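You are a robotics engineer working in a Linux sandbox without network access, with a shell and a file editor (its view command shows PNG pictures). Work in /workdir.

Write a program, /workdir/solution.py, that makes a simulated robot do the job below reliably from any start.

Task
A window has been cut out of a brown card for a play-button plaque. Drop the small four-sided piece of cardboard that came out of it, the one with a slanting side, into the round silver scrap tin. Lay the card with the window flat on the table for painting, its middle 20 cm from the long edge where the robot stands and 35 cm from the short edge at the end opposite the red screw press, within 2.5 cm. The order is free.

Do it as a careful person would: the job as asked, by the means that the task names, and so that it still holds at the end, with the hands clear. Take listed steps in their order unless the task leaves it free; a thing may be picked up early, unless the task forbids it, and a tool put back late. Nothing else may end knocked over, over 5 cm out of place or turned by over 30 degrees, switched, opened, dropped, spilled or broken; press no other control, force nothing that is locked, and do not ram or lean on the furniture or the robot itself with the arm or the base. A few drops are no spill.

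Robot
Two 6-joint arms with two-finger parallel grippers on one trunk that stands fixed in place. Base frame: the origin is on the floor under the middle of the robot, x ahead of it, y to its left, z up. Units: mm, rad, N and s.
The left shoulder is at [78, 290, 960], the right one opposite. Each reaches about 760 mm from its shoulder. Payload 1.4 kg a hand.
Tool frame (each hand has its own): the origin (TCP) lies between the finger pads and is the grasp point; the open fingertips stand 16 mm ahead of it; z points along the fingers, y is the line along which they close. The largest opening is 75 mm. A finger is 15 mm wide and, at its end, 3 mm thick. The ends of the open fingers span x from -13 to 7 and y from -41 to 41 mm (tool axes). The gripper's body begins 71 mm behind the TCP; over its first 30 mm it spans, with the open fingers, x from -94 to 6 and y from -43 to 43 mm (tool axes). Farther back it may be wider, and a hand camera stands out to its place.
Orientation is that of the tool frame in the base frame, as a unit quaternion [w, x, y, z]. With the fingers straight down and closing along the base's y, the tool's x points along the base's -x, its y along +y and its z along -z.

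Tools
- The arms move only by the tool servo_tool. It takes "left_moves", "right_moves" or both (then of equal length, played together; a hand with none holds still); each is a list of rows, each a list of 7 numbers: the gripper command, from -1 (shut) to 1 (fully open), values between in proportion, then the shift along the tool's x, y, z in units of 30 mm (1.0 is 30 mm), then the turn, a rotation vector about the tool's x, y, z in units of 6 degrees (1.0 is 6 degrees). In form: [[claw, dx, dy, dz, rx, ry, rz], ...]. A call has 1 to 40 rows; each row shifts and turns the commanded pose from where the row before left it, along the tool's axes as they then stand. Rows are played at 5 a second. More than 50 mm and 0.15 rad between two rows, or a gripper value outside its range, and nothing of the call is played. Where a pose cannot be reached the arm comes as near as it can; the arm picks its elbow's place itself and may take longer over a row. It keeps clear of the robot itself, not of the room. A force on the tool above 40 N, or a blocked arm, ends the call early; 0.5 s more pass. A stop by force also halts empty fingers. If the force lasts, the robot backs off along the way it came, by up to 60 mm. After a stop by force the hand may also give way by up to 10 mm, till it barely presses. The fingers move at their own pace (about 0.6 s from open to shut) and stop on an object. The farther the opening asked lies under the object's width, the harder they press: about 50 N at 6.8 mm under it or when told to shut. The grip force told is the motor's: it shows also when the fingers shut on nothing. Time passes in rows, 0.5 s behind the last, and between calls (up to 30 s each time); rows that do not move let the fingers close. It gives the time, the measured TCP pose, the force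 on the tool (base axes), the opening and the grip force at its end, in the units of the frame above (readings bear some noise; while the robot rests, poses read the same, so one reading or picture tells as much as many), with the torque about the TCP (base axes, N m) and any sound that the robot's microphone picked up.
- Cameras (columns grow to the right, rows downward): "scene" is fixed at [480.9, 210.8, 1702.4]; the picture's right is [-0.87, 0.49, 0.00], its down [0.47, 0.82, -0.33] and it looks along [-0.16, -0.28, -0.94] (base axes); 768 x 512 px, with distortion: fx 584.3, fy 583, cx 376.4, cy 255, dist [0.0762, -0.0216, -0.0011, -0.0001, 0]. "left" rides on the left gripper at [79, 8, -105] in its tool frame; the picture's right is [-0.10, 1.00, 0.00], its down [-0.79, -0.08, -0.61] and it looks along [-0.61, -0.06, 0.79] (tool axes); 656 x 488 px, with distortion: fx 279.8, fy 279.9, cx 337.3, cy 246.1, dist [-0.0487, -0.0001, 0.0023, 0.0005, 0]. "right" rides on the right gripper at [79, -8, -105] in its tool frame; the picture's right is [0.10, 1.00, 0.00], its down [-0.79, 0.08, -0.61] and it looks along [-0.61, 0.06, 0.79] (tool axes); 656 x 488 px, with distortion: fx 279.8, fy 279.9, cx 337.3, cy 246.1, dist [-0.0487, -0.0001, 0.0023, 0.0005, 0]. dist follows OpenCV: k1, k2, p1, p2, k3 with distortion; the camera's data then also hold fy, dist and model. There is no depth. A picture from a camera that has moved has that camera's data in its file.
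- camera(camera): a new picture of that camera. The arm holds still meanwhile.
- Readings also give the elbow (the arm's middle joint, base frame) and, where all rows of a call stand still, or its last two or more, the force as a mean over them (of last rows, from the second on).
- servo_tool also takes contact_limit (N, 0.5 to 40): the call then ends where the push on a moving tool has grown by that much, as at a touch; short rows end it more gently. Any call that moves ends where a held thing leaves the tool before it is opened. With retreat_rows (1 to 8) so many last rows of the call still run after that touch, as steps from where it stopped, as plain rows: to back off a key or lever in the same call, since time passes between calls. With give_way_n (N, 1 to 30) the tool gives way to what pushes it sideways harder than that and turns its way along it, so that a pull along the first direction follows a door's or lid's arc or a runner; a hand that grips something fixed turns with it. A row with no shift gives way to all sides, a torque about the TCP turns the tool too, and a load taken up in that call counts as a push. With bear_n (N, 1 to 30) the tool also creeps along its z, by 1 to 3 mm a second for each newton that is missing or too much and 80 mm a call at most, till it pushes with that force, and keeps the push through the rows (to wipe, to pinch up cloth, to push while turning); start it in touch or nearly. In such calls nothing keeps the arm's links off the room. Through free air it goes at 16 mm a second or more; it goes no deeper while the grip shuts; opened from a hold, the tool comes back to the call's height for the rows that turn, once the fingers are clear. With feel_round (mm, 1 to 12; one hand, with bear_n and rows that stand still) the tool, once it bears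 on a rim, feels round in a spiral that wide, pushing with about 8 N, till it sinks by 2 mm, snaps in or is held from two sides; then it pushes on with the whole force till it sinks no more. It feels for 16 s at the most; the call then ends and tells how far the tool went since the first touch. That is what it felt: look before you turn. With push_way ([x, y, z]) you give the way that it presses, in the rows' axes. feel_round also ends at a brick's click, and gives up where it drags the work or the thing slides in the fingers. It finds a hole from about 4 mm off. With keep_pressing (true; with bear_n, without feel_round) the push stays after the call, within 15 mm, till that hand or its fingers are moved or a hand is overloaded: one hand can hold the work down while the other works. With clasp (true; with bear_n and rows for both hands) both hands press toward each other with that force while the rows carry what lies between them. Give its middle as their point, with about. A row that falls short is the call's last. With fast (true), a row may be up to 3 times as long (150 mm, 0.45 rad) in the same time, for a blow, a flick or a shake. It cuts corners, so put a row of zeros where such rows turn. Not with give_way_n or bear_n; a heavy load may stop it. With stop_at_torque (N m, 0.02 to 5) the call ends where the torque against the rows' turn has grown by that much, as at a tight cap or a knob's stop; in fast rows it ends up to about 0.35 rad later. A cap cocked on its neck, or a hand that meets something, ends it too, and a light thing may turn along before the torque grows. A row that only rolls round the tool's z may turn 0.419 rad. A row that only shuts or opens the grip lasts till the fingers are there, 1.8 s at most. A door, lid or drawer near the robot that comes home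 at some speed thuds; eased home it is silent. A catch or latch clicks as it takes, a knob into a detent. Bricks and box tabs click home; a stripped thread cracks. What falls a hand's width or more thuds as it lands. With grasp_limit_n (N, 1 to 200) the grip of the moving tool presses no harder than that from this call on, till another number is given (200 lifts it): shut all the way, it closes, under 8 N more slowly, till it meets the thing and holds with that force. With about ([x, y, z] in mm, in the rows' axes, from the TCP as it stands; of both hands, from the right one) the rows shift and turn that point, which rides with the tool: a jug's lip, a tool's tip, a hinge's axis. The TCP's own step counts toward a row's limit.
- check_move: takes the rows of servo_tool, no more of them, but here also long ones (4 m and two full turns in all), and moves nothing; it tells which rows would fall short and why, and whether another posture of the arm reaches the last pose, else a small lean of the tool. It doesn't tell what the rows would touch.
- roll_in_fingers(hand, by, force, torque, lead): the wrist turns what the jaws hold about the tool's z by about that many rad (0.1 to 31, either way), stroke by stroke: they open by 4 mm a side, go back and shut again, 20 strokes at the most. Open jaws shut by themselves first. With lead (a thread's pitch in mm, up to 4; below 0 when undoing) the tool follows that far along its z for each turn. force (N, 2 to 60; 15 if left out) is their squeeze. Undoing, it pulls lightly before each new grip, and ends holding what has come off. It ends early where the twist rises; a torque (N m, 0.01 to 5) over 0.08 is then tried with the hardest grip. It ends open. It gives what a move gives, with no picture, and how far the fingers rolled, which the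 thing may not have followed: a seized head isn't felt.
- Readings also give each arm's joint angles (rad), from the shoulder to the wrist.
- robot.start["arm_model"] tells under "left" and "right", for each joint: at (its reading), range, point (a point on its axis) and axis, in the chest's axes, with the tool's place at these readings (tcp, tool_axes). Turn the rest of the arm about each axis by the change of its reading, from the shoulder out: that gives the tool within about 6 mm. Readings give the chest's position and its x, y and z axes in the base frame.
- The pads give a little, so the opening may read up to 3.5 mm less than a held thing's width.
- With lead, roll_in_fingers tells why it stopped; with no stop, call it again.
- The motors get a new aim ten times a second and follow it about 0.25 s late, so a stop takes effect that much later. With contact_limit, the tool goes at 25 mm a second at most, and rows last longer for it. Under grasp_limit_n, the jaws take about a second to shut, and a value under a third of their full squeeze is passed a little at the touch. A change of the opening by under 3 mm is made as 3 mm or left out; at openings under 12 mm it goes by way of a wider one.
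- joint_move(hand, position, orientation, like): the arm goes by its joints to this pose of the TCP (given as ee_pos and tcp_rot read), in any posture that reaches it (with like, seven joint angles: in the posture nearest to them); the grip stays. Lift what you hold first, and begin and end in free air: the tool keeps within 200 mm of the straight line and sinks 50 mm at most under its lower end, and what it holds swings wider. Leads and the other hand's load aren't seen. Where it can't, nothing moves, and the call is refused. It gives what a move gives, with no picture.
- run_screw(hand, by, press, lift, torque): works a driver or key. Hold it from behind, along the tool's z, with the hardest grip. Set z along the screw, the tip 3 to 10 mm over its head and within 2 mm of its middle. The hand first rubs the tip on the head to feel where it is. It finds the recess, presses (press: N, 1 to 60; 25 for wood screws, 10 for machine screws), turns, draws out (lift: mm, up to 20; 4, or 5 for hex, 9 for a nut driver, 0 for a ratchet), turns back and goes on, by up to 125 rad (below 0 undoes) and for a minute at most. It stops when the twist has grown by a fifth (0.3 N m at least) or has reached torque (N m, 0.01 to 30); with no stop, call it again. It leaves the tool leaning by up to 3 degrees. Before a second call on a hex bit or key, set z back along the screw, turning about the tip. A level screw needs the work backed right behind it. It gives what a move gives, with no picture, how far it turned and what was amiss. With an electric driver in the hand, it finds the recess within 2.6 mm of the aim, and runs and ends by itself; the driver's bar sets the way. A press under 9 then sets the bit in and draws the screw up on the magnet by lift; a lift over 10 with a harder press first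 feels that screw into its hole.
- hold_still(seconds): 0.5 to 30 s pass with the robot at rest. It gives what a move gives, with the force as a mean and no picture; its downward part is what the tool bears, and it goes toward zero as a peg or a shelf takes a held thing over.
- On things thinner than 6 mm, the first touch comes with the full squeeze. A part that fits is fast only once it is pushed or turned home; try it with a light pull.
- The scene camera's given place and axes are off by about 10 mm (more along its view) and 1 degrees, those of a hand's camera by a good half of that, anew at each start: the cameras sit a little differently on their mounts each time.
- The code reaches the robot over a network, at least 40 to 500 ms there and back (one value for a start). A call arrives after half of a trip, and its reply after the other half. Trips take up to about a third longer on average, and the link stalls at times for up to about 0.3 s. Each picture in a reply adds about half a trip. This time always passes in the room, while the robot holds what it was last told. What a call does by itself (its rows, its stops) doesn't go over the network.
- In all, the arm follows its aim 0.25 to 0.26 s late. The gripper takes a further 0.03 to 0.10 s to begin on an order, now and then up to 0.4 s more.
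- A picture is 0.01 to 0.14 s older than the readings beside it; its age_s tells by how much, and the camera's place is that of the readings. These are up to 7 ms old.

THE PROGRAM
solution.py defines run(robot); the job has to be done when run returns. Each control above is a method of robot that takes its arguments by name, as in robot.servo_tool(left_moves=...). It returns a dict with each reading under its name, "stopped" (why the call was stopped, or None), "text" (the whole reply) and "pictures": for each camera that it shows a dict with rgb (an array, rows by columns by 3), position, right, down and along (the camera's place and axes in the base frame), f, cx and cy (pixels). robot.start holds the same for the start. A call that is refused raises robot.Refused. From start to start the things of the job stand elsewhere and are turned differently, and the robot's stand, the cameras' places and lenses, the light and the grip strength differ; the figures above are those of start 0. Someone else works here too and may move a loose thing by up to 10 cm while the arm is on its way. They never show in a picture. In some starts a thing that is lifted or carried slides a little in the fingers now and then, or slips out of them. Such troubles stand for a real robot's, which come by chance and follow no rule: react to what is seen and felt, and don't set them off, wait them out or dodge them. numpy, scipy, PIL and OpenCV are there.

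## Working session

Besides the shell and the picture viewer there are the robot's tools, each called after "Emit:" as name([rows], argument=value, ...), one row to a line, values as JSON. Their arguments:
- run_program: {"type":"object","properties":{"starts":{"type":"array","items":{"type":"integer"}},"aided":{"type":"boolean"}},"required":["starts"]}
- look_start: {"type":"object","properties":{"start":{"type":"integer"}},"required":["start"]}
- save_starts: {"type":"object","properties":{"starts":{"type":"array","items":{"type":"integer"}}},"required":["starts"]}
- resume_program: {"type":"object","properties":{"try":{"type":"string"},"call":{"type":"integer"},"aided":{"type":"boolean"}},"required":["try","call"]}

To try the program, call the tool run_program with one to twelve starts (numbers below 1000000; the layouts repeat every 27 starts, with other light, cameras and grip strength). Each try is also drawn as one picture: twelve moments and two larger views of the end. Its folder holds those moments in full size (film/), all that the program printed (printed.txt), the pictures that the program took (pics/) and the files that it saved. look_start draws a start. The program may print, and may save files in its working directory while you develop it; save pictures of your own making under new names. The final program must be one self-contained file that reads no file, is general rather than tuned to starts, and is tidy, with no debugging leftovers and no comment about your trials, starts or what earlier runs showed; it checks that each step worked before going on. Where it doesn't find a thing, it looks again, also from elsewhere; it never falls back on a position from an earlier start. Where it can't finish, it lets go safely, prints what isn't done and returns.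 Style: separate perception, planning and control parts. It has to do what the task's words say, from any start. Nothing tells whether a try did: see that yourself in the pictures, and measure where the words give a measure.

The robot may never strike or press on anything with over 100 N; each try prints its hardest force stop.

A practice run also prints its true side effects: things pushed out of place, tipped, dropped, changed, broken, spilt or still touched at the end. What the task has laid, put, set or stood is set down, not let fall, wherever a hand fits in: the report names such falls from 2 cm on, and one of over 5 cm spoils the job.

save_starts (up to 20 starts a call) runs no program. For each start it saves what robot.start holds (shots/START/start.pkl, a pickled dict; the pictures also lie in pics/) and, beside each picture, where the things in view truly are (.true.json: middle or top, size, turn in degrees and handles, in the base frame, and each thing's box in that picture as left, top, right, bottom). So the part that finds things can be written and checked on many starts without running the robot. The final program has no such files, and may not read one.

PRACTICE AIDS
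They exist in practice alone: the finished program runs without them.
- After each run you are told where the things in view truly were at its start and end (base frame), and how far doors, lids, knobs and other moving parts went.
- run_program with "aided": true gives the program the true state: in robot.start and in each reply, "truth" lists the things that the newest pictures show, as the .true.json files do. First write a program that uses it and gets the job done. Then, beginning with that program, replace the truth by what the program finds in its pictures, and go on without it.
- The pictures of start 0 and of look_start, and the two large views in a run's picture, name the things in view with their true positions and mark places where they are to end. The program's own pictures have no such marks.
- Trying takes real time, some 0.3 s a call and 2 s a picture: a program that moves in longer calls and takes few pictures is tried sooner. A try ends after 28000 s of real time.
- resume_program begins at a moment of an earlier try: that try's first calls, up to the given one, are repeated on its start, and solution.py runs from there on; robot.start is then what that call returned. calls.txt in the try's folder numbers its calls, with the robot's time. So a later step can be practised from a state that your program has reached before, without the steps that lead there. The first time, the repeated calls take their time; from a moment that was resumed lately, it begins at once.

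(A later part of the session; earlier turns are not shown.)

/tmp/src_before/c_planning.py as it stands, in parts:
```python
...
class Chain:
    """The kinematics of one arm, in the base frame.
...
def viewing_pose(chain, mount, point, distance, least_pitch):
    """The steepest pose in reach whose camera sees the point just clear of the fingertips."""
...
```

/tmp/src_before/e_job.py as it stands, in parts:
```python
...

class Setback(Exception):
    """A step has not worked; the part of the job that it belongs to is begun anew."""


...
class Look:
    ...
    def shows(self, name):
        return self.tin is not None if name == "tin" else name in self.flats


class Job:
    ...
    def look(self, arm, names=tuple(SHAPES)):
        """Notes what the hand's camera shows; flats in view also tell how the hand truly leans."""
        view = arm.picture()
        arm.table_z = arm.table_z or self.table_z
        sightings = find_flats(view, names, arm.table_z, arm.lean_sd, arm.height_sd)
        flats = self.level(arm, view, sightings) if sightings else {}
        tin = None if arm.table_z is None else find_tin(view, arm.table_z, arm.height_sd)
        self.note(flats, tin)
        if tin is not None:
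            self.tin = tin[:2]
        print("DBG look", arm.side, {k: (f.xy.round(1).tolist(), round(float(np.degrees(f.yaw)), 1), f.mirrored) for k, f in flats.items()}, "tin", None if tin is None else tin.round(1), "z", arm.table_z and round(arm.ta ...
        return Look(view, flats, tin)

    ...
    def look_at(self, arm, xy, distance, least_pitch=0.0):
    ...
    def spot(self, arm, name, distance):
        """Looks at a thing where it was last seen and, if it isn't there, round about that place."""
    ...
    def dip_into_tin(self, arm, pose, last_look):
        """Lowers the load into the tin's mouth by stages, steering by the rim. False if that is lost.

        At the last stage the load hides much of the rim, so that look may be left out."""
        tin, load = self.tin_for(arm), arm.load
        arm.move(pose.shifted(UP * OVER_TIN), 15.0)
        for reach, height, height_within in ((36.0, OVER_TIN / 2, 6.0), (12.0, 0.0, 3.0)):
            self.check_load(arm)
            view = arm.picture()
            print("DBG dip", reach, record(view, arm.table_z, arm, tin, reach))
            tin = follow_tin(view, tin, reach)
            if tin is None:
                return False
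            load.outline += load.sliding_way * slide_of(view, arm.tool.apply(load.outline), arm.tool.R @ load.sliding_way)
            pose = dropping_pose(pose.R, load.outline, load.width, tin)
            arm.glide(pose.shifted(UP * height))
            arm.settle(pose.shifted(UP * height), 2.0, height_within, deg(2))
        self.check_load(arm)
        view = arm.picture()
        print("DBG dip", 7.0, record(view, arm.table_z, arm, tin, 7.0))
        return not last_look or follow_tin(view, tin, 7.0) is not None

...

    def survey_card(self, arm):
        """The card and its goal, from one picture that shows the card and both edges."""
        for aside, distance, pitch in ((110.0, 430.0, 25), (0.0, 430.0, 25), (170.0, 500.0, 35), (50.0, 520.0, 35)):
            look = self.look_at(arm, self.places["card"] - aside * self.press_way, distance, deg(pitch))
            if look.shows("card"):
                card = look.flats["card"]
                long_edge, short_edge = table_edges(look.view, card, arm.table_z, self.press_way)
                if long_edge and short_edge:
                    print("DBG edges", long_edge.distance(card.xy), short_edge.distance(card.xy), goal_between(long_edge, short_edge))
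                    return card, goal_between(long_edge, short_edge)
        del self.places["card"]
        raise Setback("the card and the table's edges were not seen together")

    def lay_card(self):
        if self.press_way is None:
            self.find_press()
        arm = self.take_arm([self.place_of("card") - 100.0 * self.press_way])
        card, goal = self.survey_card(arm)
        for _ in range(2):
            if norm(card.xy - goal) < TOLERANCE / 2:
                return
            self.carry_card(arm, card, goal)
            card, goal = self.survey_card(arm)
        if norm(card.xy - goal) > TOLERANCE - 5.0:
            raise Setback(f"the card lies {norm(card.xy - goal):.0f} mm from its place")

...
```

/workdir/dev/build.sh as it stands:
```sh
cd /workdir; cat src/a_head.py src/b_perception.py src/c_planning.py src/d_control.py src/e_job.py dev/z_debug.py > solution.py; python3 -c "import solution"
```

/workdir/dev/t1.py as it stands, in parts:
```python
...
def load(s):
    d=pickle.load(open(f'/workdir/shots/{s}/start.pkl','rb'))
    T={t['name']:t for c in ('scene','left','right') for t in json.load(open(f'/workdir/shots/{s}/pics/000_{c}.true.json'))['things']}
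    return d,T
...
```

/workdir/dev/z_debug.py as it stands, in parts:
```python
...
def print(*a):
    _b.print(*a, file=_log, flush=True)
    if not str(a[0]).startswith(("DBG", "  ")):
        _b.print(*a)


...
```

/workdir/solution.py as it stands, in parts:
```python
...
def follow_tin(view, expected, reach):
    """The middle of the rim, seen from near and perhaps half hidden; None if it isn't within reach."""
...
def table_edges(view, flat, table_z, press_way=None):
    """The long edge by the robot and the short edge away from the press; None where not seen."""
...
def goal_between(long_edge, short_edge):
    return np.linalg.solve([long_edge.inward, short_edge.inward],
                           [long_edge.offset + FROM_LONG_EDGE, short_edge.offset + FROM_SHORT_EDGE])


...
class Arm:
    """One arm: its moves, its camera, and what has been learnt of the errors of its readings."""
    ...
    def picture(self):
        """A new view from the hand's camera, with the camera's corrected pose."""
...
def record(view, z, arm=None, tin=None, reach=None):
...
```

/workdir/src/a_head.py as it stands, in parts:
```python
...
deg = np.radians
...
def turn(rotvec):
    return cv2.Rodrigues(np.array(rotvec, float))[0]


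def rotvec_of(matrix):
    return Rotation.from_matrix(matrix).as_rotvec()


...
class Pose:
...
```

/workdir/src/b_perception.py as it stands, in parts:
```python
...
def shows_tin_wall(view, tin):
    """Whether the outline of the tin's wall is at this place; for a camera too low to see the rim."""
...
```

```bash
cd /workdir && cat > dev/tv.py <<'E'
import sys;sys.path.insert(0,'/workdir/dev')
from data import *
st=pickle.load(open('shots/4/start.pkl','rb'))
ch=Chain(st,'left')
ax=np.array([[-0.10,1,0],[-.79,-.08,-.61],[-.61,-.06,.79]]).T
mount=Pose(turn(rotvec_of(ax)),np.array([79,8,-105.]))
X=[300,350,400,450,500,550,600,670,740]
for aside,dist,pitch in ((110,430,25),(0,430,25),(170,500,35),(50,520,35),(150,400,10),(60,480,15),(170,480,20),(60,380,5)):
    print((aside,dist,pitch))
    for y in (-50,120,270,370):
        row=[]
        for x in X:
            p=viewing_pose(ch,mount,np.array([x,y+aside,760.]),dist,deg(pitch))
            row.append('   --   ' if p is None else f"{np.degrees(np.arccos(-p.R[2,2])):3.0f}/{p.p[2]-760:3.0f} ")
        print('   ',y,*row,sep='\t')
E
python3 dev/tv.py | expand -t 9
```

```text
(110, 430, 25)
         -50       25/239   25/239   25/239   25/239   25/239   25/239   25/239   25/239   30/221 
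         120         --     25/239   25/239   25/239   25/239   25/239   25/239   25/239   25/239 
         270         --     25/239   25/239   25/239   25/239   25/239   25/239   25/239   25/239 
         370         --     25/239   25/239   25/239   25/239   25/239   25/239   25/239   30/221 
(0, 430, 25)
         -50       30/221   25/239   25/239   25/239   25/239   25/239   30/221   35/202   40/181 
         120         --     25/239   25/239   25/239   25/239   25/239   25/239   25/239   30/221 
         270         --     25/239   25/239   25/239   25/239   25/239   25/239   25/239   25/239 
         370         --     25/239   25/239   25/239   25/239   25/239   25/239   25/239   25/239 
(170, 500, 35)
         -50         --       --       --     35/242   35/242   35/242   35/242   35/242   35/242 
         120         --       --       --     35/242   35/242   35/242   35/242   35/242   35/242 
         270         --       --       --     35/242   35/242   35/242   35/242   35/242   35/242 
         370         --       --     35/242   35/242   35/242   35/242   35/242   35/242   35/242 
(50, 520, 35)
         -50         --       --       --     35/253   35/253   35/253   35/253   35/253   35/253 
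         120         --       --       --       --     35/253   35/253   35/253   35/253   35/253 
         270         --       --       --       --     35/253   35/253   35/253   35/253   35/253 
         370         --       --       --       --     35/253   35/253   35/253   35/253   35/253 
(150, 400, 10)
         -50       10/254   10/254   10/254   10/254   15/244   15/244   20/232   25/218   30/202 
         120       15/244   10/254   10/254   10/254   10/254   15/244   15/244   20/232   25/218 
         270       10/254   10/254   10/254   10/254   10/254   15/244   15/244   20/232   30/202 
         370       10/254   10/254   10/254   10/254   15/244   15/244   20/232   25/218   30/202 
(60, 480, 15)
         -50         --       --     30/253   25/274   25/274   25/274   25/274   30/253   35/230 
         120         --       --       --     20/293   20/293   20/293   20/293   25/274   25/274 
         270         --       --       --     20/293   20/293   20/293   20/293   20/293   25/274 
         370         --       --     30/253   20/293   20/293   20/293   20/293   25/274   25/274 
(170, 480, 20)
         -50         --       --     25/274   20/293   20/293   20/293   20/293   25/274   30/253 
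         120         --       --     30/253   20/293   20/293   20/293   20/293   20/293   25/274 
         270         --       --     25/274   20/293   20/293   20/293   20/293   25/274   30/253 
         370         --       --     25/274   25/274   20/293   25/274   25/274   25/274   30/253 
(60, 380, 5)
         -50       10/237   10/237   10/237   15/228   15/228   20/217   25/204   30/190   35/174 
         120        5/245    5/245    5/245    5/245   10/237   15/228   15/228   20/217   30/190 
         270        5/245    5/245    5/245    5/245   10/237   10/237   15/228   20/217   25/204 
         370        5/245    5/245    5/245   10/237   10/237   15/228   15/228   20/217   30/190 
```

```bash
cd /workdir && python3 - <<'E'
p='src/e_job.py'; s=open(p).read()
a=s.index('    def survey_card('); b=s.index('    def lay_card(')
s=s[:a]+'''    def survey_card(self, arm):
        """The card and its goal, from one picture that shows the card and both edges."""
        for aside, distance, pitch in SURVEY_VIEWS:
            look = self.look_at(arm, self.places["card"] - aside * self.press_way, distance, pitch)
            if look.shows("card"):
                card = look.flats["card"]
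                long_edge, short_edge = table_edges(look.view, card, arm.table_z, self.press_way)
                if long_edge and short_edge:
                    print("DBG edges", aside, long_edge.distance(card.xy), short_edge.distance(card.xy), goal_between(long_edge, short_edge))
                    return card, goal_between(long_edge, short_edge)
            elif look.view is not None:
                self.spot(arm, "card", 280.0)
        raise Setback("the card and the table's edges were not seen together")

'''+s[b:]
s=s.replace('''class Setback(Exception):''','''# Each: how far toward the short edge the camera aims beside the card, its distance, the hand's pitch.
SURVEY_VIEWS = [(110.0, 430.0, deg(25)), (0.0, 430.0, deg(25)), (150.0, 400.0, deg(10)),
                (170.0, 500.0, deg(35)), (60.0, 380.0, deg(5))]


class Setback(Exception):''')
s=s.replace('''        """Lowers the load into the tin's mouth by stages, steering by the rim. False if that is lost.

        At the last stage the load hides much of the rim, so that look may be left out."""
''','''        """Lowers the load into the tin's mouth by stages, steering by the rim. False if the tin is lost."""
''')
s=s.replace('''        view = arm.picture()
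        print("DBG dip", 7.0, record(view, arm.table_z, arm, tin, 7.0))
        return not last_look or follow_tin(view, tin, 7.0) is not None
''','''        return not last_look or shows_tin_wall(arm.picture(), tin)
''')
open(p,'w').write(s)
E
sh dev/build.sh; rm -f log.txt
sed -i 's/^SURVEY_VIEWS = \[/SURVEY_VIEWS = [(150.0, 400.0, deg(10)), (60.0, 380.0, deg(5)), /' solution.py; grep -n "^SURVEY_VIEWS" solution.py
```

```text
1079:SURVEY_VIEWS = [(150.0, 400.0, deg(10)), (60.0, 380.0, deg(5)), (110.0, 430.0, deg(25)), (0.0, 430.0, deg(25)), (150.0, 400.0, deg(10)),
```

Emit:
run_program(starts=[58,66,61,52], aided=true)

```text
start 58: the program ran to its end; ended at 89 s after 64 calls; force stops 0; side effects: none; picture: runs/019_start58/film.png
truly, at the start (base frame, mm): cardboard cut-out middle [374.0, -40.0, 761.0], turned -90.0 degrees; scrap tin middle [455.0, -2.0, 781.0], turned 73.0 degrees; window card middle [400.0, 270.0, 761.0], turned -90.0 degrees; front strip top [400.0, -350.0, 760.0], turned -90.0 degrees; cardboard offcut middle [437.0, 1.0, 765.0], turned 81.0 degrees; cardboard offcut middle [455.0, -2.0, 765.0], turned 75.0 degrees; cardboard offcut middle [473.0, -6.0, 765.0], turned 69.0 degrees; sponge middle [600.0, 375.0, 776.0]; press-out ring middle [588.0, -540.0, 775.0], turned -90.0 degrees; face card middle [645.0, 125.0, 761.0], turned -96.0 degrees
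truly, at the end (base frame, mm): cardboard cut-out middle [457.0, 0.0, 780.0], turned -36.0 degrees; scrap tin middle [455.0, -2.0, 781.0], turned 73.0 degrees; window card middle [477.0, 97.0, 761.0], turned -89.0 degrees; press-out ring middle [588.0, -540.0, 775.0], turned -90.0 degrees; sponge middle [600.0, 375.0, 776.0]
truly, parts that move: board clip turns from 0 (shut) to 28 (open) degrees: -0 at the start, -0 to -0 on the way, -0 at the end
Done: the cut-out is in the tin and the card lies at its place.

start 66: the program ran to its end; ended at 92 s after 64 calls; force stops 0; side effects: none; picture: runs/019_start66/film.png
truly, at the start (base frame, mm): cardboard cut-out middle [474.0, -40.0, 761.0], turned -90.0 degrees; scrap tin middle [574.0, -250.0, 781.0], turned 124.0 degrees; window card middle [500.0, 270.0, 761.0], turned -90.0 degrees; front strip top [500.0, -350.0, 760.0], turned -90.0 degrees; cardboard offcut middle [560.0, -262.0, 765.0], turned 132.0 degrees; cardboard offcut middle [574.0, -251.0, 765.0], turned 126.0 degrees; cardboard offcut middle [588.0, -239.0, 765.0], turned 120.0 degrees
truly, at the end (base frame, mm): cardboard cut-out middle [578.0, -250.0, 781.0], turned -77.0 degrees; scrap tin middle [574.0, -250.0, 781.0], turned 124.0 degrees; window card middle [575.0, 100.0, 761.0], turned -89.0 degrees; front strip top [500.0, -350.0, 760.0], turned -90.0 degrees; cardboard offcut middle [560.0, -262.0, 765.0], turned 132.0 degrees; press-out ring middle [688.0, -540.0, 775.0], turned -90.0 degrees; sponge middle [700.0, 375.0, 776.0]
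truly, parts that move: board clip turns from 0 (shut) to 28 (open) degrees: -0 at the start, -0 to -0 on the way, -0 at the end
Done: the cut-out is in the tin and the card lies at its place.

start 61: the program ran to its end; ended at 89 s after 66 calls; force stops 0; side effects: none; picture: runs/019_start61/film.png
truly, at the start (base frame, mm): cardboard cut-out middle [474.0, -90.0, 761.0], turned -90.0 degrees; scrap tin middle [581.0, -282.0, 781.0], turned -119.0 degrees; window card middle [500.0, 220.0, 761.0], turned -90.0 degrees; front strip top [500.0, -400.0, 760.0], turned -90.0 degrees; cardboard offcut middle [565.0, -274.0, 765.0], turned -123.0 degrees; cardboard offcut middle [581.0, -282.0, 765.0], turned -117.0 degrees; cardboard offcut middle [597.0, -289.0, 765.0], turned -111.0 degrees
truly, at the end (base frame, mm): cardboard cut-out middle [585.0, -283.0, 781.0], turned -76.0 degrees; scrap tin middle [581.0, -282.0, 781.0], turned -119.0 degrees; window card middle [574.0, 50.0, 761.0], turned -89.0 degrees; front strip top [500.0, -400.0, 760.0], turned -90.0 degrees; cardboard offcut middle [564.0, -274.0, 765.0], turned -123.0 degrees; cardboard offcut middle [597.0, -289.0, 765.0], turned -111.0 degrees; press-out ring middle [688.0, -590.0, 775.0], turned -90.0 degrees; sponge middle [700.0, 325.0, 776.0]
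truly, parts that move: board clip turns from 0 (shut) to 28 (open) degrees: -0 at the start, -0 to -0 on the way, -0 at the end
Done: the cut-out is in the tin and the card lies at its place.

start 52: the program ran to its end; ended at 87 s after 64 calls; force stops 0; side effects: none; picture: runs/019_start52/film.png
truly, at the start (base frame, mm): cardboard cut-out middle [574.0, -90.0, 761.0], turned -90.0 degrees; scrap tin middle [667.0, -117.0, 781.0], turned 123.0 degrees; window card middle [600.0, 220.0, 761.0], turned -90.0 degrees; front strip top [600.0, -400.0, 760.0], turned -90.0 degrees
truly, at the end (base frame, mm): cardboard cut-out middle [671.0, -116.0, 782.0], turned -53.0 degrees; scrap tin middle [667.0, -117.0, 781.0], turned 123.0 degrees; window card middle [675.0, 56.0, 761.0], turned -82.0 degrees; front strip top [600.0, -400.0, 760.0], turned -90.0 degrees
truly, parts that move: board clip turns from 0 (shut) to 28 (open) degrees: -0 at the start, -0 to -0 on the way, -0 at the end
Done: the cut-out is in the tin and the card lies at its place.
```

```bash
cd /workdir && grep -h "DBG edges\|DBG wall\|DBG lay\|Setback" runs/019_*/log.txt | cut -c1-120; grep -A30 "DBG lay" runs/019_start52/log.txt | cut -c1-170 | head -40
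```

```text
DBG wall [-1.  0.  0.] 0.93
DBG edges 150.0 130.4383436320818 180.39056787361883 [671.14433939  48.80205233]
DBG lay 0.0
DBG edges 150.0 204.8089315537403 342.37683029023134 [674.2962668   43.51863385]
DBG wall [-1.   2.  -1.5] 0.93
DBG edges 150.0 129.9539990566122 180.0845773916158 [477.2625729   92.62929296]
DBG lay 0.0
DBG edges 110.0 207.45754257991007 350.1328494197342 [477.17239195 105.88918214]
DBG wall [ 2.   1.  -1.5] 0.93
DBG edges 150.0 130.08502480134052 179.98254456393394 [574.15577319  46.99920852]
DBG lay 0.0
DBG edges 110.0 204.17326834742659 348.68100586056073 [572.69375549  51.95381053]
DBG wall [-1.  0.  0.] 0.93
DBG edges 150.0 129.8640169143614 180.21401510295152 [574.49752342  99.70812991]
DBG lay 0.0
DBG edges 110.0 205.24643674097956 348.1035243587625 [574.32987566 100.8749274 ]
DBG lay 0.0
   TRUE window card (570.0, 124.0, 766.0) -82.0 1 in tool [ -2. -22.  38.] tool tilt 2 opening 10.4
   TRUE window card (611.0, 101.0, 774.0) -83.0 1 in tool [ -3. -20.  38.] tool tilt 1 opening 10.4
   TRUE window card (639.0, 80.0, 771.0) -82.0 0 in tool [ -3. -20.  38.] tool tilt 0 opening 10.4
   TRUE window card (671.0, 58.0, 772.0) -82.0 0 in tool [ -3. -20.  38.] tool tilt 0 opening 10.4
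DBG settle [ 0.  -0.1  0. ] [ 0.  -0.2 -0.1]
   TRUE window card (674.0, 57.0, 762.0) -82.0 1 in tool [ -2. -19.  38.] tool tilt 0 opening 10.4
DBG touch 15.5 1.6 -10.3
   TRUE window card (675.0, 56.0, 762.0) -82.0 0 in tool [ -2. -20.  37.] tool tilt 1 opening 10.4
DBG touch 4.0 1.0 -14.3
   TRUE window card (675.0, 56.0, 761.0) -82.0 0 in tool [ -1. -17.  38.] tool tilt 1 opening 36.5
   pic #19 call 63 left
DBG look left {'card': ([679.1, 51.1], 7.9, False)} tin [ 670.6 -121.7  809.5] z 766.0 [ 3.7 -0.7 -0.5] True 
DBG edges 150.0 204.8089315537403 342.37683029023134 [674.2962668   43.51863385]
Done: the cut-out is in the tin and the card lies at its place.
```

```bash
cd /workdir && grep -h "Setback" runs/*/printed.txt | sort | uniq -c | sort -rn; grep -l "cut-out slipped" runs/*/printed.txt; grep -B6 -A3 "left the tool" runs/01*/log.txt | grep -i "TRUE\|left the tool\|closed" | cut -c1-200 | head -40
```

```text
     29 Setback: the card did not stay where it was seen
     21 Setback: the tin did not stay where it was seen
     20 Setback: the card and the table's edges were not seen together
     14 Setback: the cut-out did not stay where it was seen
      9 Setback: the red press was not found
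      9 Setback: the cut-out was not where it had been seen
      9 Setback: no grip on the cut-out is in reach
      4 Setback: the tin was not where it had been seen
      3 Setback: the card slipped out of the fingers
      1 Setback: the table was not felt under the card
      1 Setback: the hand did not get to the card's place
      1 Setback: the cut-out was not found
      1 Setback: the cut-out slipped out of the fingers
      1 Setback: the card lies 66 mm from its place
runs/012_start10/printed.txt
runs/012_start10/log.txt-   TRUE cardboard cut-out (481.0, -210.0, 850.0) -78.0 56 in tool [19. -5. 32.] tool tilt 56 opening 47.7
runs/012_start10/log.txt-   TRUE cardboard cut-out (481.0, -210.0, 848.0) -78.0 56 
runs/012_start10/log.txt:   call 232 stopped in row 5 (right hand): the held thing left the tool; the commanded pose is now the measured one []
runs/012_start10/log.txt-   TRUE cardboard cut-out (474.0, -207.0, 779.0) -83.0 25 in tool [ 41.  -5. 132.] tool tilt 29 opening 19.5
runs/012_start10/log.txt:DBG short: ['stopped in row 5 (right hand): the held thing left the tool; the commanded pose is now the measured one']
runs/012_start10/log.txt-DBG look left {'card': ([457.1, 263.2], 0.8, False)} tin None z 751.8 [-2.   2.7 -0.1] True 
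runs/013_start14/log.txt-DBG look left {'card': ([624.5, 190.4], 4.2, False)} tin None z 753.4 [-3.9 -1.1 -0.7] True 
runs/013_start14/log.txt-   TRUE window card (623.0, 189.0, 761.0) -86.0 0 
runs/013_start14/log.txt-DBG closed 10.8
runs/013_start14/log.txt-   TRUE window card (620.0, 190.0, 761.0) -85.0 0 in tool [  6. -29.  16.] tool tilt 1 opening 9.4
runs/013_start14/log.txt:   call 58 stopped in row 1 (left hand): the held thing left the tool; the commanded pose is now the measured one []
runs/013_start14/log.txt:DBG short: ['stopped in row 1 (left hand): the held thing left the tool; the commanded pose is now the measured one']
runs/013_start14/log.txt-DBG look left {'card': ([622.9, 190.3], 5.1, False)} tin [642.6 -91.1 794.8] z 751.4 [-3.9 -1.3 -0.6] True 
runs/018_start63/log.txt-DBG look left {'card': ([451.4, 221.0], 0.2, False)} tin None z 760.1 [ 1.8  2.3 -5.4] True 
runs/018_start63/log.txt-DBG closed 10.8
runs/018_start63/log.txt:   call 49 stopped in row 4 (left hand): the held thing left the tool; the commanded pose is now the measured one []
runs/018_start63/log.txt:DBG short: ['stopped in row 4 (left hand): the held thing left the tool; the commanded pose is now the measured one']
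runs/018_start63/log.txt-DBG look left {'card': ([497.2, 120.3], 1.4, False)} tin [ 513.6 -187.5  805.2] z 762.1 [ 1.8  2.  -5.2] True 
```

```bash
cd /workdir && sh dev/build.sh; rm -f log.txt; grep -n "^SURVEY_VIEWS" solution.py
```

```text
1079:SURVEY_VIEWS = [(110.0, 430.0, deg(25)), (0.0, 430.0, deg(25)), (150.0, 400.0, deg(10)),
```

Emit:
run_program(starts=[60,62,64,65,67,68,69,70,71,72,73,74], aided=true)

```text
start 60: the program ran to its end; ended at 81 s after 58 calls; force stops 0; side effects: none; picture: runs/020_start60/film.png
truly, at the start (base frame, mm): cardboard cut-out middle [374.0, -90.0, 761.0], turned -90.0 degrees; scrap tin middle [451.0, -118.0, 781.0], turned -87.0 degrees; window card middle [400.0, 220.0, 761.0], turned -90.0 degrees; front strip top [400.0, -400.0, 760.0], turned -90.0 degrees; cardboard offcut middle [433.0, -120.0, 765.0], turned -91.0 degrees; cardboard offcut middle [451.0, -118.0, 765.0], turned -85.0 degrees; cardboard offcut middle [469.0, -115.0, 765.0], turned -79.0 degrees; sponge middle [600.0, 325.0, 776.0]; face card middle [645.0, 75.0, 761.0], turned -96.0 degrees
truly, at the end (base frame, mm): cardboard cut-out middle [453.0, -116.0, 780.0], turned -41.0 degrees; scrap tin middle [451.0, -118.0, 781.0], turned -87.0 degrees; window card middle [471.0, 54.0, 761.0], turned -89.0 degrees; front strip top [400.0, -400.0, 760.0], turned -90.0 degrees; sponge middle [600.0, 325.0, 776.0]; press-out ring middle [588.0, -590.0, 775.0], turned -90.0 degrees; cardboard offcut middle [433.0, -120.0, 765.0], turned -91.0 degrees; cardboard offcut middle [469.0, -115.0, 765.0], turned -79.0 degrees
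truly, parts that move: board clip turns from 0 (shut) to 28 (open) degrees: -0 at the start, -0 to -0 on the way, -0 at the end
Done: the cut-out is in the tin and the card lies at its place.

start 62: the program ran to its end; ended at 87 s after 61 calls; force stops 0; side effects: none; picture: runs/020_start62/film.png
truly, at the start (base frame, mm): cardboard cut-out middle [524.0, -40.0, 761.0], turned -90.0 degrees; scrap tin middle [583.0, -211.0, 781.0], turned 29.0 degrees; window card middle [550.0, 270.0, 761.0], turned -90.0 degrees; front strip top [550.0, -350.0, 760.0], turned -90.0 degrees; cardboard offcut middle [573.0, -197.0, 765.0], turned 37.0 degrees; cardboard offcut middle [583.0, -211.0, 765.0], turned 31.0 degrees; cardboard offcut middle [593.0, -226.0, 765.0], turned 25.0 degrees
truly, at the end (base frame, mm): cardboard cut-out middle [586.0, -210.0, 781.0], turned -59.0 degrees; scrap tin middle [583.0, -211.0, 781.0], turned 29.0 degrees; window card middle [625.0, 104.0, 761.0], turned -89.0 degrees; front strip top [550.0, -350.0, 760.0], turned -90.0 degrees; cardboard offcut middle [593.0, -225.0, 765.0], turned 24.0 degrees; cardboard offcut middle [573.0, -197.0, 765.0], turned 37.0 degrees
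truly, parts that move: board clip turns from 0 (shut) to 28 (open) degrees: -0 at the start, -0 to -0 on the way, -0 at the end
Done: the cut-out is in the tin and the card lies at its place.

start 64: the program ran to its end; ended at 95 s after 63 calls; force stops 0; side effects: none; picture: runs/020_start64/film.png
truly, at the start (base frame, mm): cardboard cut-out middle [424.0, -40.0, 761.0], turned -90.0 degrees; scrap tin middle [474.0, -206.0, 781.0], turned -134.0 degrees; window card middle [450.0, 270.0, 761.0], turned -90.0 degrees; front strip top [450.0, -350.0, 760.0], turned -90.0 degrees; cardboard offcut middle [460.0, -194.0, 765.0], turned -138.0 degrees; cardboard offcut middle [474.0, -206.0, 765.0], turned -132.0 degrees; cardboard offcut middle [488.0, -217.0, 765.0], turned -126.0 degrees; sponge middle [650.0, 375.0, 776.0]; face card middle [695.0, 125.0, 761.0], turned -96.0 degrees
truly, at the end (base frame, mm): cardboard cut-out middle [478.0, -206.0, 781.0], turned -72.0 degrees; scrap tin middle [474.0, -206.0, 781.0], turned -134.0 degrees; window card middle [522.0, 96.0, 761.0], turned -89.0 degrees; front strip top [450.0, -350.0, 760.0], turned -90.0 degrees; cardboard offcut middle [488.0, -217.0, 765.0], turned -126.0 degrees; cardboard offcut middle [460.0, -194.0, 765.0], turned -138.0 degrees; press-out ring middle [638.0, -540.0, 775.0], turned -90.0 degrees; sponge middle [650.0, 375.0, 776.0]
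truly, parts that move: board clip turns from 0 (shut) to 28 (open) degrees: -0 at the start, -0 to -0 on the way, -0 at the end
Done: the cut-out is in the tin and the card lies at its place.

start 65: the program ran to its end; ended at 100 s after 60 calls; force stops 0; side effects: none; picture: runs/020_start65/film.png
truly, at the start (base frame, mm): cardboard cut-out middle [424.0, -90.0, 761.0], turned -90.0 degrees; scrap tin middle [520.0, -63.0, 781.0], turned -105.0 degrees; window card middle [450.0, 220.0, 761.0], turned -90.0 degrees; front strip top [450.0, -400.0, 760.0], turned -90.0 degrees; cardboard offcut middle [502.0, -59.0, 765.0], turned -109.0 degrees; cardboard offcut middle [520.0, -63.0, 765.0], turned -103.0 degrees; cardboard offcut middle [538.0, -66.0, 765.0], turned -97.0 degrees; sponge middle [650.0, 325.0, 776.0]
truly, at the end (base frame, mm): cardboard cut-out middle [524.0, -61.0, 781.0], turned -49.0 degrees; scrap tin middle [520.0, -63.0, 781.0], turned -105.0 degrees; window card middle [523.0, 55.0, 761.0], turned -90.0 degrees; press-out ring middle [638.0, -590.0, 775.0], turned -90.0 degrees; sponge middle [650.0, 325.0, 776.0]
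truly, parts that move: board clip turns from 0 (shut) to 28 (open) degrees: -0 at the start, -0 to -0 on the way, -0 at the end
Done: the cut-out is in the tin and the card lies at its place.

start 67: the program ran to its end; ended at 114 s after 67 calls; force stops 0; side effects: none; picture: runs/020_start67/film.png
truly, at the start (base frame, mm): cardboard cut-out middle [424.0, -40.0, 761.0], turned -90.0 degrees; scrap tin middle [494.0, -162.0, 781.0], turned 36.0 degrees; window card middle [450.0, 270.0, 761.0], turned -90.0 degrees; front strip top [450.0, -350.0, 760.0], turned -90.0 degrees; cardboard offcut middle [505.0, -176.0, 765.0], turned 32.0 degrees; cardboard offcut middle [482.0, -149.0, 765.0], turned 44.0 degrees; cardboard offcut middle [494.0, -162.0, 765.0], turned 38.0 degrees; press-out ring middle [638.0, -540.0, 775.0], turned -90.0 degrees
truly, at the end (base frame, mm): cardboard cut-out middle [501.0, -163.0, 782.0], turned -71.0 degrees; scrap tin middle [494.0, -162.0, 781.0], turned 36.0 degrees; window card middle [512.0, 103.0, 761.0], turned -89.0 degrees; front strip top [450.0, -350.0, 760.0], turned -90.0 degrees; press-out ring middle [638.0, -540.0, 775.0], turned -90.0 degrees; sponge middle [650.0, 375.0, 776.0]; cardboard offcut middle [505.0, -176.0, 765.0], turned 32.0 degrees; cardboard offcut middle [482.0, -149.0, 765.0], turned 44.0 degrees
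truly, parts that move: board clip turns from 0 (shut) to 28 (open) degrees: -0 at the start, -0 to -0 on the way, -0 at the end
Done: the cut-out is in the tin and the card lies at its place.

start 68: the program ran to its end; ended at 95 s after 62 calls; force stops 0; side effects: none; picture: runs/020_start68/film.png
truly, at the start (base frame, mm): cardboard cut-out middle [524.0, -90.0, 761.0], turned -90.0 degrees; scrap tin middle [639.0, -90.0, 781.0], turned 162.0 degrees; window card middle [550.0, 220.0, 761.0], turned -90.0 degrees; front strip top [550.0, -400.0, 760.0], turned -90.0 degrees; cardboard offcut middle [635.0, -108.0, 765.0], turned 170.0 degrees; cardboard offcut middle [639.0, -90.0, 765.0], turned 164.0 degrees; cardboard offcut middle [644.0, -73.0, 765.0], turned 158.0 degrees
truly, at the end (base frame, mm): cardboard cut-out middle [641.0, -88.0, 781.0], turned -45.0 degrees; scrap tin middle [639.0, -90.0, 781.0], turned 162.0 degrees; window card middle [628.0, 49.0, 761.0], turned -89.0 degrees; front strip top [550.0, -400.0, 760.0], turned -90.0 degrees
truly, parts that move: board clip turns from 0 (shut) to 28 (open) degrees: -0 at the start, -0 to -0 on the way, -0 at the end
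Done: the cut-out is in the tin and the card lies at its place.

start 69: the program ran to its end; ended at 92 s after 64 calls; force stops 0; side effects: none; picture: runs/020_start69/film.png
truly, at the start (base frame, mm): cardboard cut-out middle [524.0, -40.0, 761.0], turned -90.0 degrees; scrap tin middle [608.0, -37.0, 781.0], turned 76.0 degrees; window card middle [550.0, 270.0, 761.0], turned -90.0 degrees; front strip top [550.0, -350.0, 760.0], turned -90.0 degrees; cardboard offcut middle [590.0, -35.0, 765.0], turned 84.0 degrees; cardboard offcut middle [608.0, -37.0, 765.0], turned 79.0 degrees; cardboard offcut middle [626.0, -40.0, 765.0], turned 72.0 degrees
truly, at the end (base frame, mm): cardboard cut-out middle [611.0, -35.0, 782.0], turned -47.0 degrees; scrap tin middle [608.0, -37.0, 781.0], turned 77.0 degrees; window card middle [624.0, 96.0, 761.0], turned -89.0 degrees; front strip top [550.0, -350.0, 760.0], turned -90.0 degrees; press-out ring middle [738.0, -540.0, 775.0], turned -90.0 degrees
truly, parts that move: board clip turns from 0 (shut) to 28 (open) degrees: -0 at the start, -0 to -0 on the way, -0 at the end
Done: the cut-out is in the tin and the card lies at its place.

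start 70: the program ran to its end; ended at 92 s after 59 calls; force stops 0; side effects: none; picture: runs/020_start70/film.png
truly, at the start (base frame, mm): cardboard cut-out middle [424.0, -90.0, 761.0], turned -90.0 degrees; scrap tin middle [522.0, -239.0, 781.0], turned -36.0 degrees; window card middle [450.0, 220.0, 761.0], turned -90.0 degrees; front strip top [450.0, -400.0, 760.0], turned -90.0 degrees; cardboard offcut middle [512.0, -254.0, 765.0], turned -40.0 degrees; cardboard offcut middle [522.0, -239.0, 765.0], turned -34.0 degrees; cardboard offcut middle [531.0, -224.0, 765.0], turned -28.0 degrees
truly, at the end (base frame, mm): cardboard cut-out middle [525.0, -239.0, 781.0], turned -69.0 degrees; scrap tin middle [522.0, -239.0, 781.0], turned -36.0 degrees; window card middle [519.0, 51.0, 761.0], turned -89.0 degrees; front strip top [450.0, -400.0, 760.0], turned -90.0 degrees; cardboard offcut middle [512.0, -254.0, 765.0], turned -40.0 degrees; cardboard offcut middle [531.0, -224.0, 765.0], turned -28.0 degrees; press-out ring middle [638.0, -590.0, 775.0], turned -90.0 degrees; sponge middle [650.0, 325.0, 776.0]
truly, parts that move: board clip turns from 0 (shut) to 28 (open) degrees: -0 at the start, -0 to -0 on the way, -0 at the end
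Done: the cut-out is in the tin and the card lies at its place.

start 71: the program ran to its end; ended at 97 s after 64 calls; force stops 0; side effects: none; picture: runs/020_start71/film.png
truly, at the start (base frame, mm): cardboard cut-out middle [474.0, -40.0, 761.0], turned -90.0 degrees; scrap tin middle [553.0, -226.0, 781.0], turned 21.0 degrees; window card middle [500.0, 270.0, 761.0], turned -90.0 degrees; front strip top [500.0, -350.0, 760.0], turned -90.0 degrees; cardboard offcut middle [545.0, -210.0, 765.0], turned 29.0 degrees; cardboard offcut middle [552.0, -226.0, 765.0], turned 23.0 degrees; cardboard offcut middle [560.0, -243.0, 765.0], turned 17.0 degrees
truly, at the end (base frame, mm): cardboard cut-out middle [558.0, -227.0, 781.0], turned -76.0 degrees; scrap tin middle [553.0, -226.0, 781.0], turned 21.0 degrees; window card middle [569.0, 101.0, 761.0], turned -90.0 degrees; front strip top [500.0, -350.0, 760.0], turned -90.0 degrees; cardboard offcut middle [560.0, -243.0, 765.0], turned 17.0 degrees; cardboard offcut middle [544.0, -210.0, 765.0], turned 30.0 degrees; press-out ring middle [688.0, -540.0, 775.0], turned -90.0 degrees; sponge middle [700.0, 375.0, 776.0]
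truly, parts that move: board clip turns from 0 (shut) to 28 (open) degrees: -0 at the start, -0 to -0 on the way, -0 at the end
Done: the cut-out is in the tin and the card lies at its place.

start 72: the program ran to its end; ended at 98 s after 62 calls; force stops 0; side effects: none; picture: runs/020_start72/film.png
truly, at the start (base frame, mm): cardboard cut-out middle [574.0, -40.0, 761.0], turned -90.0 degrees; scrap tin middle [654.0, -51.0, 781.0], turned -95.0 degrees; window card middle [600.0, 270.0, 761.0], turned -90.0 degrees; front strip top [600.0, -350.0, 760.0], turned -90.0 degrees; cardboard offcut middle [636.0, -50.0, 765.0], turned -99.0 degrees; cardboard offcut middle [654.0, -51.0, 765.0], turned -93.0 degrees
truly, at the end (base frame, mm): cardboard cut-out middle [656.0, -50.0, 780.0], turned -47.0 degrees; scrap tin middle [654.0, -51.0, 781.0], turned -95.0 degrees; window card middle [665.0, 97.0, 761.0], turned -91.0 degrees
truly, parts that move: board clip turns from 0 (shut) to 28 (open) degrees: -0 at the start, -0 to -0 on the way, -0 at the end
Done: the cut-out is in the tin and the card lies at its place.

start 73: the program ran to its end; ended at 80 s after 58 calls; force stops 0; side effects: none; picture: runs/020_start73/film.png
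truly, at the start (base frame, mm): cardboard cut-out middle [474.0, -140.0, 761.0], turned -90.0 degrees; scrap tin middle [558.0, -274.0, 781.0], turned 177.0 degrees; window card middle [500.0, 170.0, 761.0], turned -90.0 degrees; front strip top [500.0, -450.0, 760.0], turned -90.0 degrees; cardboard offcut middle [559.0, -292.0, 765.0], turned -175.0 degrees; cardboard offcut middle [558.0, -274.0, 765.0], turned 179.0 degrees
truly, at the end (base frame, mm): cardboard cut-out middle [561.0, -274.0, 782.0], turned -80.0 degrees; scrap tin middle [558.0, -274.0, 781.0], turned 177.0 degrees; window card middle [575.0, -2.0, 761.0], turned -89.0 degrees; cardboard offcut middle [559.0, -292.0, 765.0], turned -175.0 degrees; press-out ring middle [688.0, -640.0, 775.0], turned -90.0 degrees
truly, parts that move: board clip turns from 0 (shut) to 28 (open) degrees: -0 at the start, -0 to -0 on the way, -0 at the end
Done: the cut-out is in the tin and the card lies at its place.

start 74: the program ran to its end; ended at 105 s after 71 calls; force stops 0; side effects: none; picture: runs/020_start74/film.png
truly, at the start (base frame, mm): cardboard cut-out middle [424.0, -40.0, 761.0], turned -90.0 degrees; scrap tin middle [518.0, -106.0, 781.0], turned 169.0 degrees; window card middle [450.0, 270.0, 761.0], turned -90.0 degrees; front strip top [450.0, -350.0, 760.0], turned -90.0 degrees; cardboard offcut middle [520.0, -88.0, 765.0], turned 165.0 degrees; cardboard offcut middle [518.0, -106.0, 765.0], turned 171.0 degrees; press-out ring middle [638.0, -540.0, 775.0], turned -90.0 degrees; cardboard offcut middle [517.0, -124.0, 765.0], turned 177.0 degrees
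truly, at the end (base frame, mm): cardboard cut-out middle [520.0, -105.0, 782.0], turned -46.0 degrees; scrap tin middle [518.0, -106.0, 781.0], turned 169.0 degrees; window card middle [522.0, 103.0, 761.0], turned -90.0 degrees; sponge middle [650.0, 375.0, 776.0]; press-out ring middle [638.0, -540.0, 775.0], turned -90.0 degrees
truly, parts that move: board clip turns from 0 (shut) to 28 (open) degrees: -0 at the start, -0 to -0 on the way, -0 at the end
Setback: the cut-out did not stay where it was seen
Done: the cut-out is in the tin and the card lies at its place.
```

```bash
cd /workdir && cat > dev/z_slip.py <<'E'


import os as _os
_plain = Arm.play
_slip = {"n": 0, "done": False}
_rng = np.random.default_rng(int.from_bytes(_os.urandom(4), "big"))
_slip["at"], _slip["share"] = (1, _rng.uniform(0.5, 1.0)) if _rng.random() < 0.15 else (2, _rng.uniform(0.3, 0.95))


def _play(self, command, pace, rests=0, **limits):
    if self.load and self.load.name == "cut-out" and not _slip["done"]:
        _slip["n"] += 1
        if _slip["n"] == _slip["at"]:
            _slip["done"], s = True, _slip["share"]
            part = Pose(turn(s * rotvec_of(command.R @ self.command.R.T)) @ self.command.R, self.command.p + s * (command.p - self.command.p))
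            _plain(self, part, pace)
            print("TEST slip", _slip, self.read.p.round())
            self.asked_opening = 60.0
            _plain(self, self.command, 30.0, rests=3)
            self.asked_opening = 0.0
            _plain(self, self.command, 30.0, rests=5)
            return False
    return _plain(self, command, pace, rests, **limits)


Arm.play = _play
E
sh dev/build.sh; rm -f log.txt; cat dev/z_slip.py >> solution.py
```

```text
(no output)
```

Emit:
run_program(starts=[75,76,77,78,79,80,81,82], aided=true)

```text
start 75: the program ran to its end; ended at 177 s after 109 calls; force stops 0; side effects: none; picture: runs/021_start75/film.png
truly, at the start (base frame, mm): cardboard cut-out middle [524.0, -40.0, 761.0], turned -90.0 degrees; scrap tin middle [618.0, -195.0, 781.0], turned 13.0 degrees; window card middle [550.0, 270.0, 761.0], turned -90.0 degrees; front strip top [550.0, -350.0, 760.0], turned -90.0 degrees
truly, at the end (base frame, mm): cardboard cut-out middle [620.0, -194.0, 781.0], turned -67.0 degrees; scrap tin middle [618.0, -195.0, 781.0], turned 13.0 degrees; window card middle [622.0, 105.0, 761.0], turned -89.0 degrees; front strip top [550.0, -350.0, 760.0], turned -90.0 degrees; cardboard offcut middle [623.0, -212.0, 765.0], turned 9.0 degrees; press-out ring middle [738.0, -540.0, 775.0], turned -90.0 degrees; cardboard offcut middle [612.0, -178.0, 765.0], turned 21.0 degrees
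truly, parts that move: board clip turns from 0 (shut) to 28 (open) degrees: -0 at the start, -0 to -0 on the way, -0 at the end
TEST slip {'n': 1, 'done': True, 'at': 1, 'share': 0.8083112813841242} [514. -42. 824.]
Setback: the cut-out slipped out of the fingers
Setback: the card did not stay where it was seen
Setback: the card and the table's edges were not seen together
Done: the cut-out is in the tin and the card lies at its place.

start 76: the program ran to its end; ended at 166 s after 104 calls; force stops 0; side effects: none; picture: runs/021_start76/film.png
truly, at the start (base frame, mm): cardboard cut-out middle [524.0, -90.0, 761.0], turned -90.0 degrees; scrap tin middle [627.0, -205.0, 781.0], turned 137.0 degrees; window card middle [550.0, 220.0, 761.0], turned -90.0 degrees; front strip top [550.0, -400.0, 760.0], turned -90.0 degrees; cardboard offcut middle [616.0, -219.0, 765.0], turned 145.0 degrees; cardboard offcut middle [627.0, -205.0, 765.0], turned 139.0 degrees; cardboard offcut middle [639.0, -191.0, 765.0], turned 133.0 degrees
truly, at the end (base frame, mm): cardboard cut-out middle [630.0, -204.0, 782.0], turned -70.0 degrees; scrap tin middle [627.0, -205.0, 781.0], turned 137.0 degrees; window card middle [625.0, 48.0, 761.0], turned -88.0 degrees; front strip top [550.0, -400.0, 760.0], turned -90.0 degrees; cardboard offcut middle [616.0, -220.0, 765.0], turned 144.0 degrees
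truly, parts that move: board clip turns from 0 (shut) to 28 (open) degrees: -0 at the start, -0 to -0 on the way, -0 at the end
TEST slip {'n': 1, 'done': True, 'at': 1, 'share': 0.6039159883040698} [483. -24. 806.]
Setback: the cut-out slipped out of the fingers
Setback: the card slipped out of the fingers
Done: the cut-out is in the tin and the card lies at its place.

start 77: the program ran to its end; ended at 99 s after 61 calls; force stops 0; side effects: none; picture: runs/021_start77/film.png
truly, at the start (base frame, mm): cardboard cut-out middle [374.0, -40.0, 761.0], turned -90.0 degrees; scrap tin middle [433.0, -121.0, 781.0], turned 175.0 degrees; window card middle [400.0, 270.0, 761.0], turned -90.0 degrees; front strip top [400.0, -350.0, 760.0], turned -90.0 degrees; cardboard offcut middle [433.0, -121.0, 765.0], turned 177.0 degrees; cardboard offcut middle [433.0, -139.0, 765.0], turned -177.0 degrees; cardboard offcut middle [434.0, -103.0, 765.0], turned 171.0 degrees; board clip middle [665.0, -136.0, 776.0], turned to -0.0 degrees (shut 0.0, open 28.0); face card middle [645.0, 125.0, 761.0], turned -96.0 degrees; sponge middle [600.0, 375.0, 776.0]
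truly, at the end (base frame, mm): cardboard cut-out middle [412.0, -109.0, 804.0], turned -68.0 degrees; scrap tin middle [433.0, -121.0, 781.0], turned 175.0 degrees; window card middle [472.0, 95.0, 761.0], turned -90.0 degrees; front strip top [400.0, -350.0, 760.0], turned -90.0 degrees; press-out ring middle [588.0, -540.0, 775.0], turned -90.0 degrees; sponge middle [600.0, 375.0, 776.0]; cardboard offcut middle [433.0, -139.0, 765.0], turned -177.0 degrees; cardboard offcut middle [433.0, -121.0, 765.0], turned 177.0 degrees; cardboard offcut middle [434.0, -103.0, 765.0], turned 171.0 degrees
truly, parts that move: board clip turns from 0 (shut) to 28 (open) degrees: -0 at the start, -0 to -0 on the way, -0 at the end
TEST slip {'n': 2, 'done': True, 'at': 2, 'share': 0.8102298300221606} [ 397. -118.  864.]
Setback: the cut-out slipped out of the fingers
Done: the cut-out is in the tin and the card lies at its place.

start 78: the program ran to its end; ended at 119 s after 81 calls; force stops 0; side effects: none; picture: runs/021_start78/film.png
truly, at the start (base frame, mm): cardboard cut-out middle [424.0, -40.0, 761.0], turned -90.0 degrees; scrap tin middle [510.0, -123.0, 781.0], turned -1.0 degrees; window card middle [450.0, 270.0, 761.0], turned -90.0 degrees; front strip top [450.0, -350.0, 760.0], turned -90.0 degrees; cardboard offcut middle [508.0, -105.0, 765.0], turned 7.0 degrees; cardboard offcut middle [509.0, -123.0, 765.0], turned 1.0 degrees; cardboard offcut middle [511.0, -141.0, 765.0], turned -5.0 degrees
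truly, at the end (base frame, mm): cardboard cut-out middle [509.0, -124.0, 781.0], turned -44.0 degrees; scrap tin middle [510.0, -123.0, 781.0], turned -1.0 degrees; window card middle [526.0, 98.0, 761.0], turned -89.0 degrees; front strip top [450.0, -350.0, 760.0], turned -90.0 degrees; press-out ring middle [638.0, -540.0, 775.0], turned -90.0 degrees; sponge middle [650.0, 375.0, 776.0]; cardboard offcut middle [511.0, -141.0, 765.0], turned -5.0 degrees; cardboard offcut middle [509.0, -123.0, 765.0], turned 1.0 degrees; cardboard offcut middle [508.0, -105.0, 765.0], turned 7.0 degrees
truly, parts that move: board clip turns from 0 (shut) to 28 (open) degrees: -0 at the start, -0 to -0 on the way, -0 at the end
TEST slip {'n': 2, 'done': True, 'at': 2, 'share': 0.3091304557031508} [444. -65. 854.]
Setback: the cut-out slipped out of the fingers
Done: the cut-out is in the tin and the card lies at its place.

start 79: the program ran to its end; ended at 138 s after 93 calls; force stops 0; side effects: none; picture: runs/021_start79/film.png
truly, at the start (base frame, mm): cardboard cut-out middle [574.0, -90.0, 761.0], turned -90.0 degrees; scrap tin middle [667.0, -117.0, 781.0], turned 123.0 degrees; window card middle [600.0, 220.0, 761.0], turned -90.0 degrees; front strip top [600.0, -400.0, 760.0], turned -90.0 degrees
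truly, at the end (base frame, mm): cardboard cut-out middle [670.0, -116.0, 780.0], turned -55.0 degrees; scrap tin middle [667.0, -117.0, 781.0], turned 123.0 degrees; window card middle [671.0, 52.0, 761.0], turned -90.0 degrees; front strip top [600.0, -400.0, 760.0], turned -90.0 degrees
truly, parts that move: board clip turns from 0 (shut) to 28 (open) degrees: -0 at the start, -0 to -0 on the way, -0 at the end
TEST slip {'n': 1, 'done': True, 'at': 1, 'share': 0.9319284803370622} [563. -88. 837.]
Setback: the cut-out slipped out of the fingers
Done: the cut-out is in the tin and the card lies at its place.

start 80: the program ran to its end; ended at 133 s after 81 calls; force stops 0; side effects: none; picture: runs/021_start80/film.png
truly, at the start (base frame, mm): cardboard cut-out middle [474.0, -90.0, 761.0], turned -90.0 degrees; scrap tin middle [555.0, -284.0, 781.0], turned -61.0 degrees; window card middle [500.0, 220.0, 761.0], turned -90.0 degrees; front strip top [500.0, -400.0, 760.0], turned -90.0 degrees; cardboard offcut middle [540.0, -294.0, 765.0], turned -65.0 degrees; cardboard offcut middle [555.0, -284.0, 765.0], turned -59.0 degrees; cardboard offcut middle [569.0, -274.0, 765.0], turned -53.0 degrees
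truly, at the end (base frame, mm): cardboard cut-out middle [558.0, -283.0, 782.0], turned -63.0 degrees; scrap tin middle [555.0, -284.0, 781.0], turned -61.0 degrees; window card middle [575.0, 48.0, 761.0], turned -89.0 degrees; front strip top [500.0, -400.0, 760.0], turned -90.0 degrees; cardboard offcut middle [540.0, -294.0, 765.0], turned -65.0 degrees; cardboard offcut middle [569.0, -274.0, 765.0], turned -53.0 degrees; press-out ring middle [688.0, -590.0, 775.0], turned -90.0 degrees; sponge middle [700.0, 325.0, 776.0]
truly, parts that move: board clip turns from 0 (shut) to 28 (open) degrees: -0 at the start, -0 to -0 on the way, -0 at the end
TEST slip {'n': 2, 'done': True, 'at': 2, 'share': 0.6103323925254116} [ 509. -194.  860.]
Setback: the cut-out slipped out of the fingers
Done: the cut-out is in the tin and the card lies at its place.

start 81: the program ran to its end; ended at 97 s after 69 calls; force stops 0; side effects: none; picture: runs/021_start81/film.png
truly, at the start (base frame, mm): cardboard cut-out middle [424.0, -90.0, 761.0], turned -90.0 degrees; scrap tin middle [504.0, -230.0, 781.0], turned 157.0 degrees; window card middle [450.0, 220.0, 761.0], turned -90.0 degrees; front strip top [450.0, -400.0, 760.0], turned -90.0 degrees; cardboard offcut middle [504.0, -230.0, 765.0], turned 159.0 degrees; cardboard offcut middle [499.0, -247.0, 765.0], turned 165.0 degrees; cardboard offcut middle [510.0, -213.0, 765.0], turned 153.0 degrees; face card middle [695.0, 75.0, 761.0], turned -96.0 degrees; sponge middle [650.0, 325.0, 776.0]
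truly, at the end (base frame, mm): cardboard cut-out middle [497.0, -196.0, 804.0], turned -76.0 degrees; scrap tin middle [504.0, -230.0, 781.0], turned 157.0 degrees; window card middle [524.0, 48.0, 761.0], turned -89.0 degrees; front strip top [450.0, -400.0, 760.0], turned -90.0 degrees; cardboard offcut middle [499.0, -247.0, 765.0], turned 165.0 degrees; cardboard offcut middle [504.0, -230.0, 765.0], turned 159.0 degrees; cardboard offcut middle [510.0, -213.0, 765.0], turned 153.0 degrees; press-out ring middle [638.0, -590.0, 775.0], turned -90.0 degrees; sponge middle [650.0, 325.0, 776.0]
truly, parts that move: board clip turns from 0 (shut) to 28 (open) degrees: -0 at the start, -0 to -0 on the way, -0 at the end
TEST slip {'n': 2, 'done': True, 'at': 2, 'share': 0.8493173520207646} [ 474. -207.  864.]
Setback: the cut-out slipped out of the fingers
Done: the cut-out is in the tin and the card lies at its place.

start 82: the program ran to its end; ended at 97 s after 57 calls; force stops 0; side effects: none; picture: runs/021_start82/film.png
truly, at the start (base frame, mm): cardboard cut-out middle [474.0, -140.0, 761.0], turned -90.0 degrees; scrap tin middle [586.0, -192.0, 781.0], turned -109.0 degrees; window card middle [500.0, 170.0, 761.0], turned -90.0 degrees; front strip top [500.0, -450.0, 760.0], turned -90.0 degrees
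truly, at the end (base frame, mm): cardboard cut-out middle [565.0, -180.0, 804.0], turned -80.0 degrees; scrap tin middle [586.0, -192.0, 781.0], turned -109.0 degrees; window card middle [571.0, 0.0, 761.0], turned -89.0 degrees; front strip top [500.0, -450.0, 760.0], turned -90.0 degrees; cardboard offcut middle [569.0, -187.0, 765.0], turned -113.0 degrees; cardboard offcut middle [586.0, -192.0, 765.0], turned -107.0 degrees; cardboard offcut middle [603.0, -196.0, 765.0], turned -101.0 degrees; press-out ring middle [688.0, -640.0, 775.0], turned -90.0 degrees
truly, parts that move: board clip turns from 0 (shut) to 28 (open) degrees: -0 at the start, -0 to -0 on the way, -0 at the end
TEST slip {'n': 2, 'done': True, 'at': 2, 'share': 0.8233805692323448} [ 550. -184.  862.]
Setback: the cut-out slipped out of the fingers
Done: the cut-out is in the tin and the card lies at its place.
```

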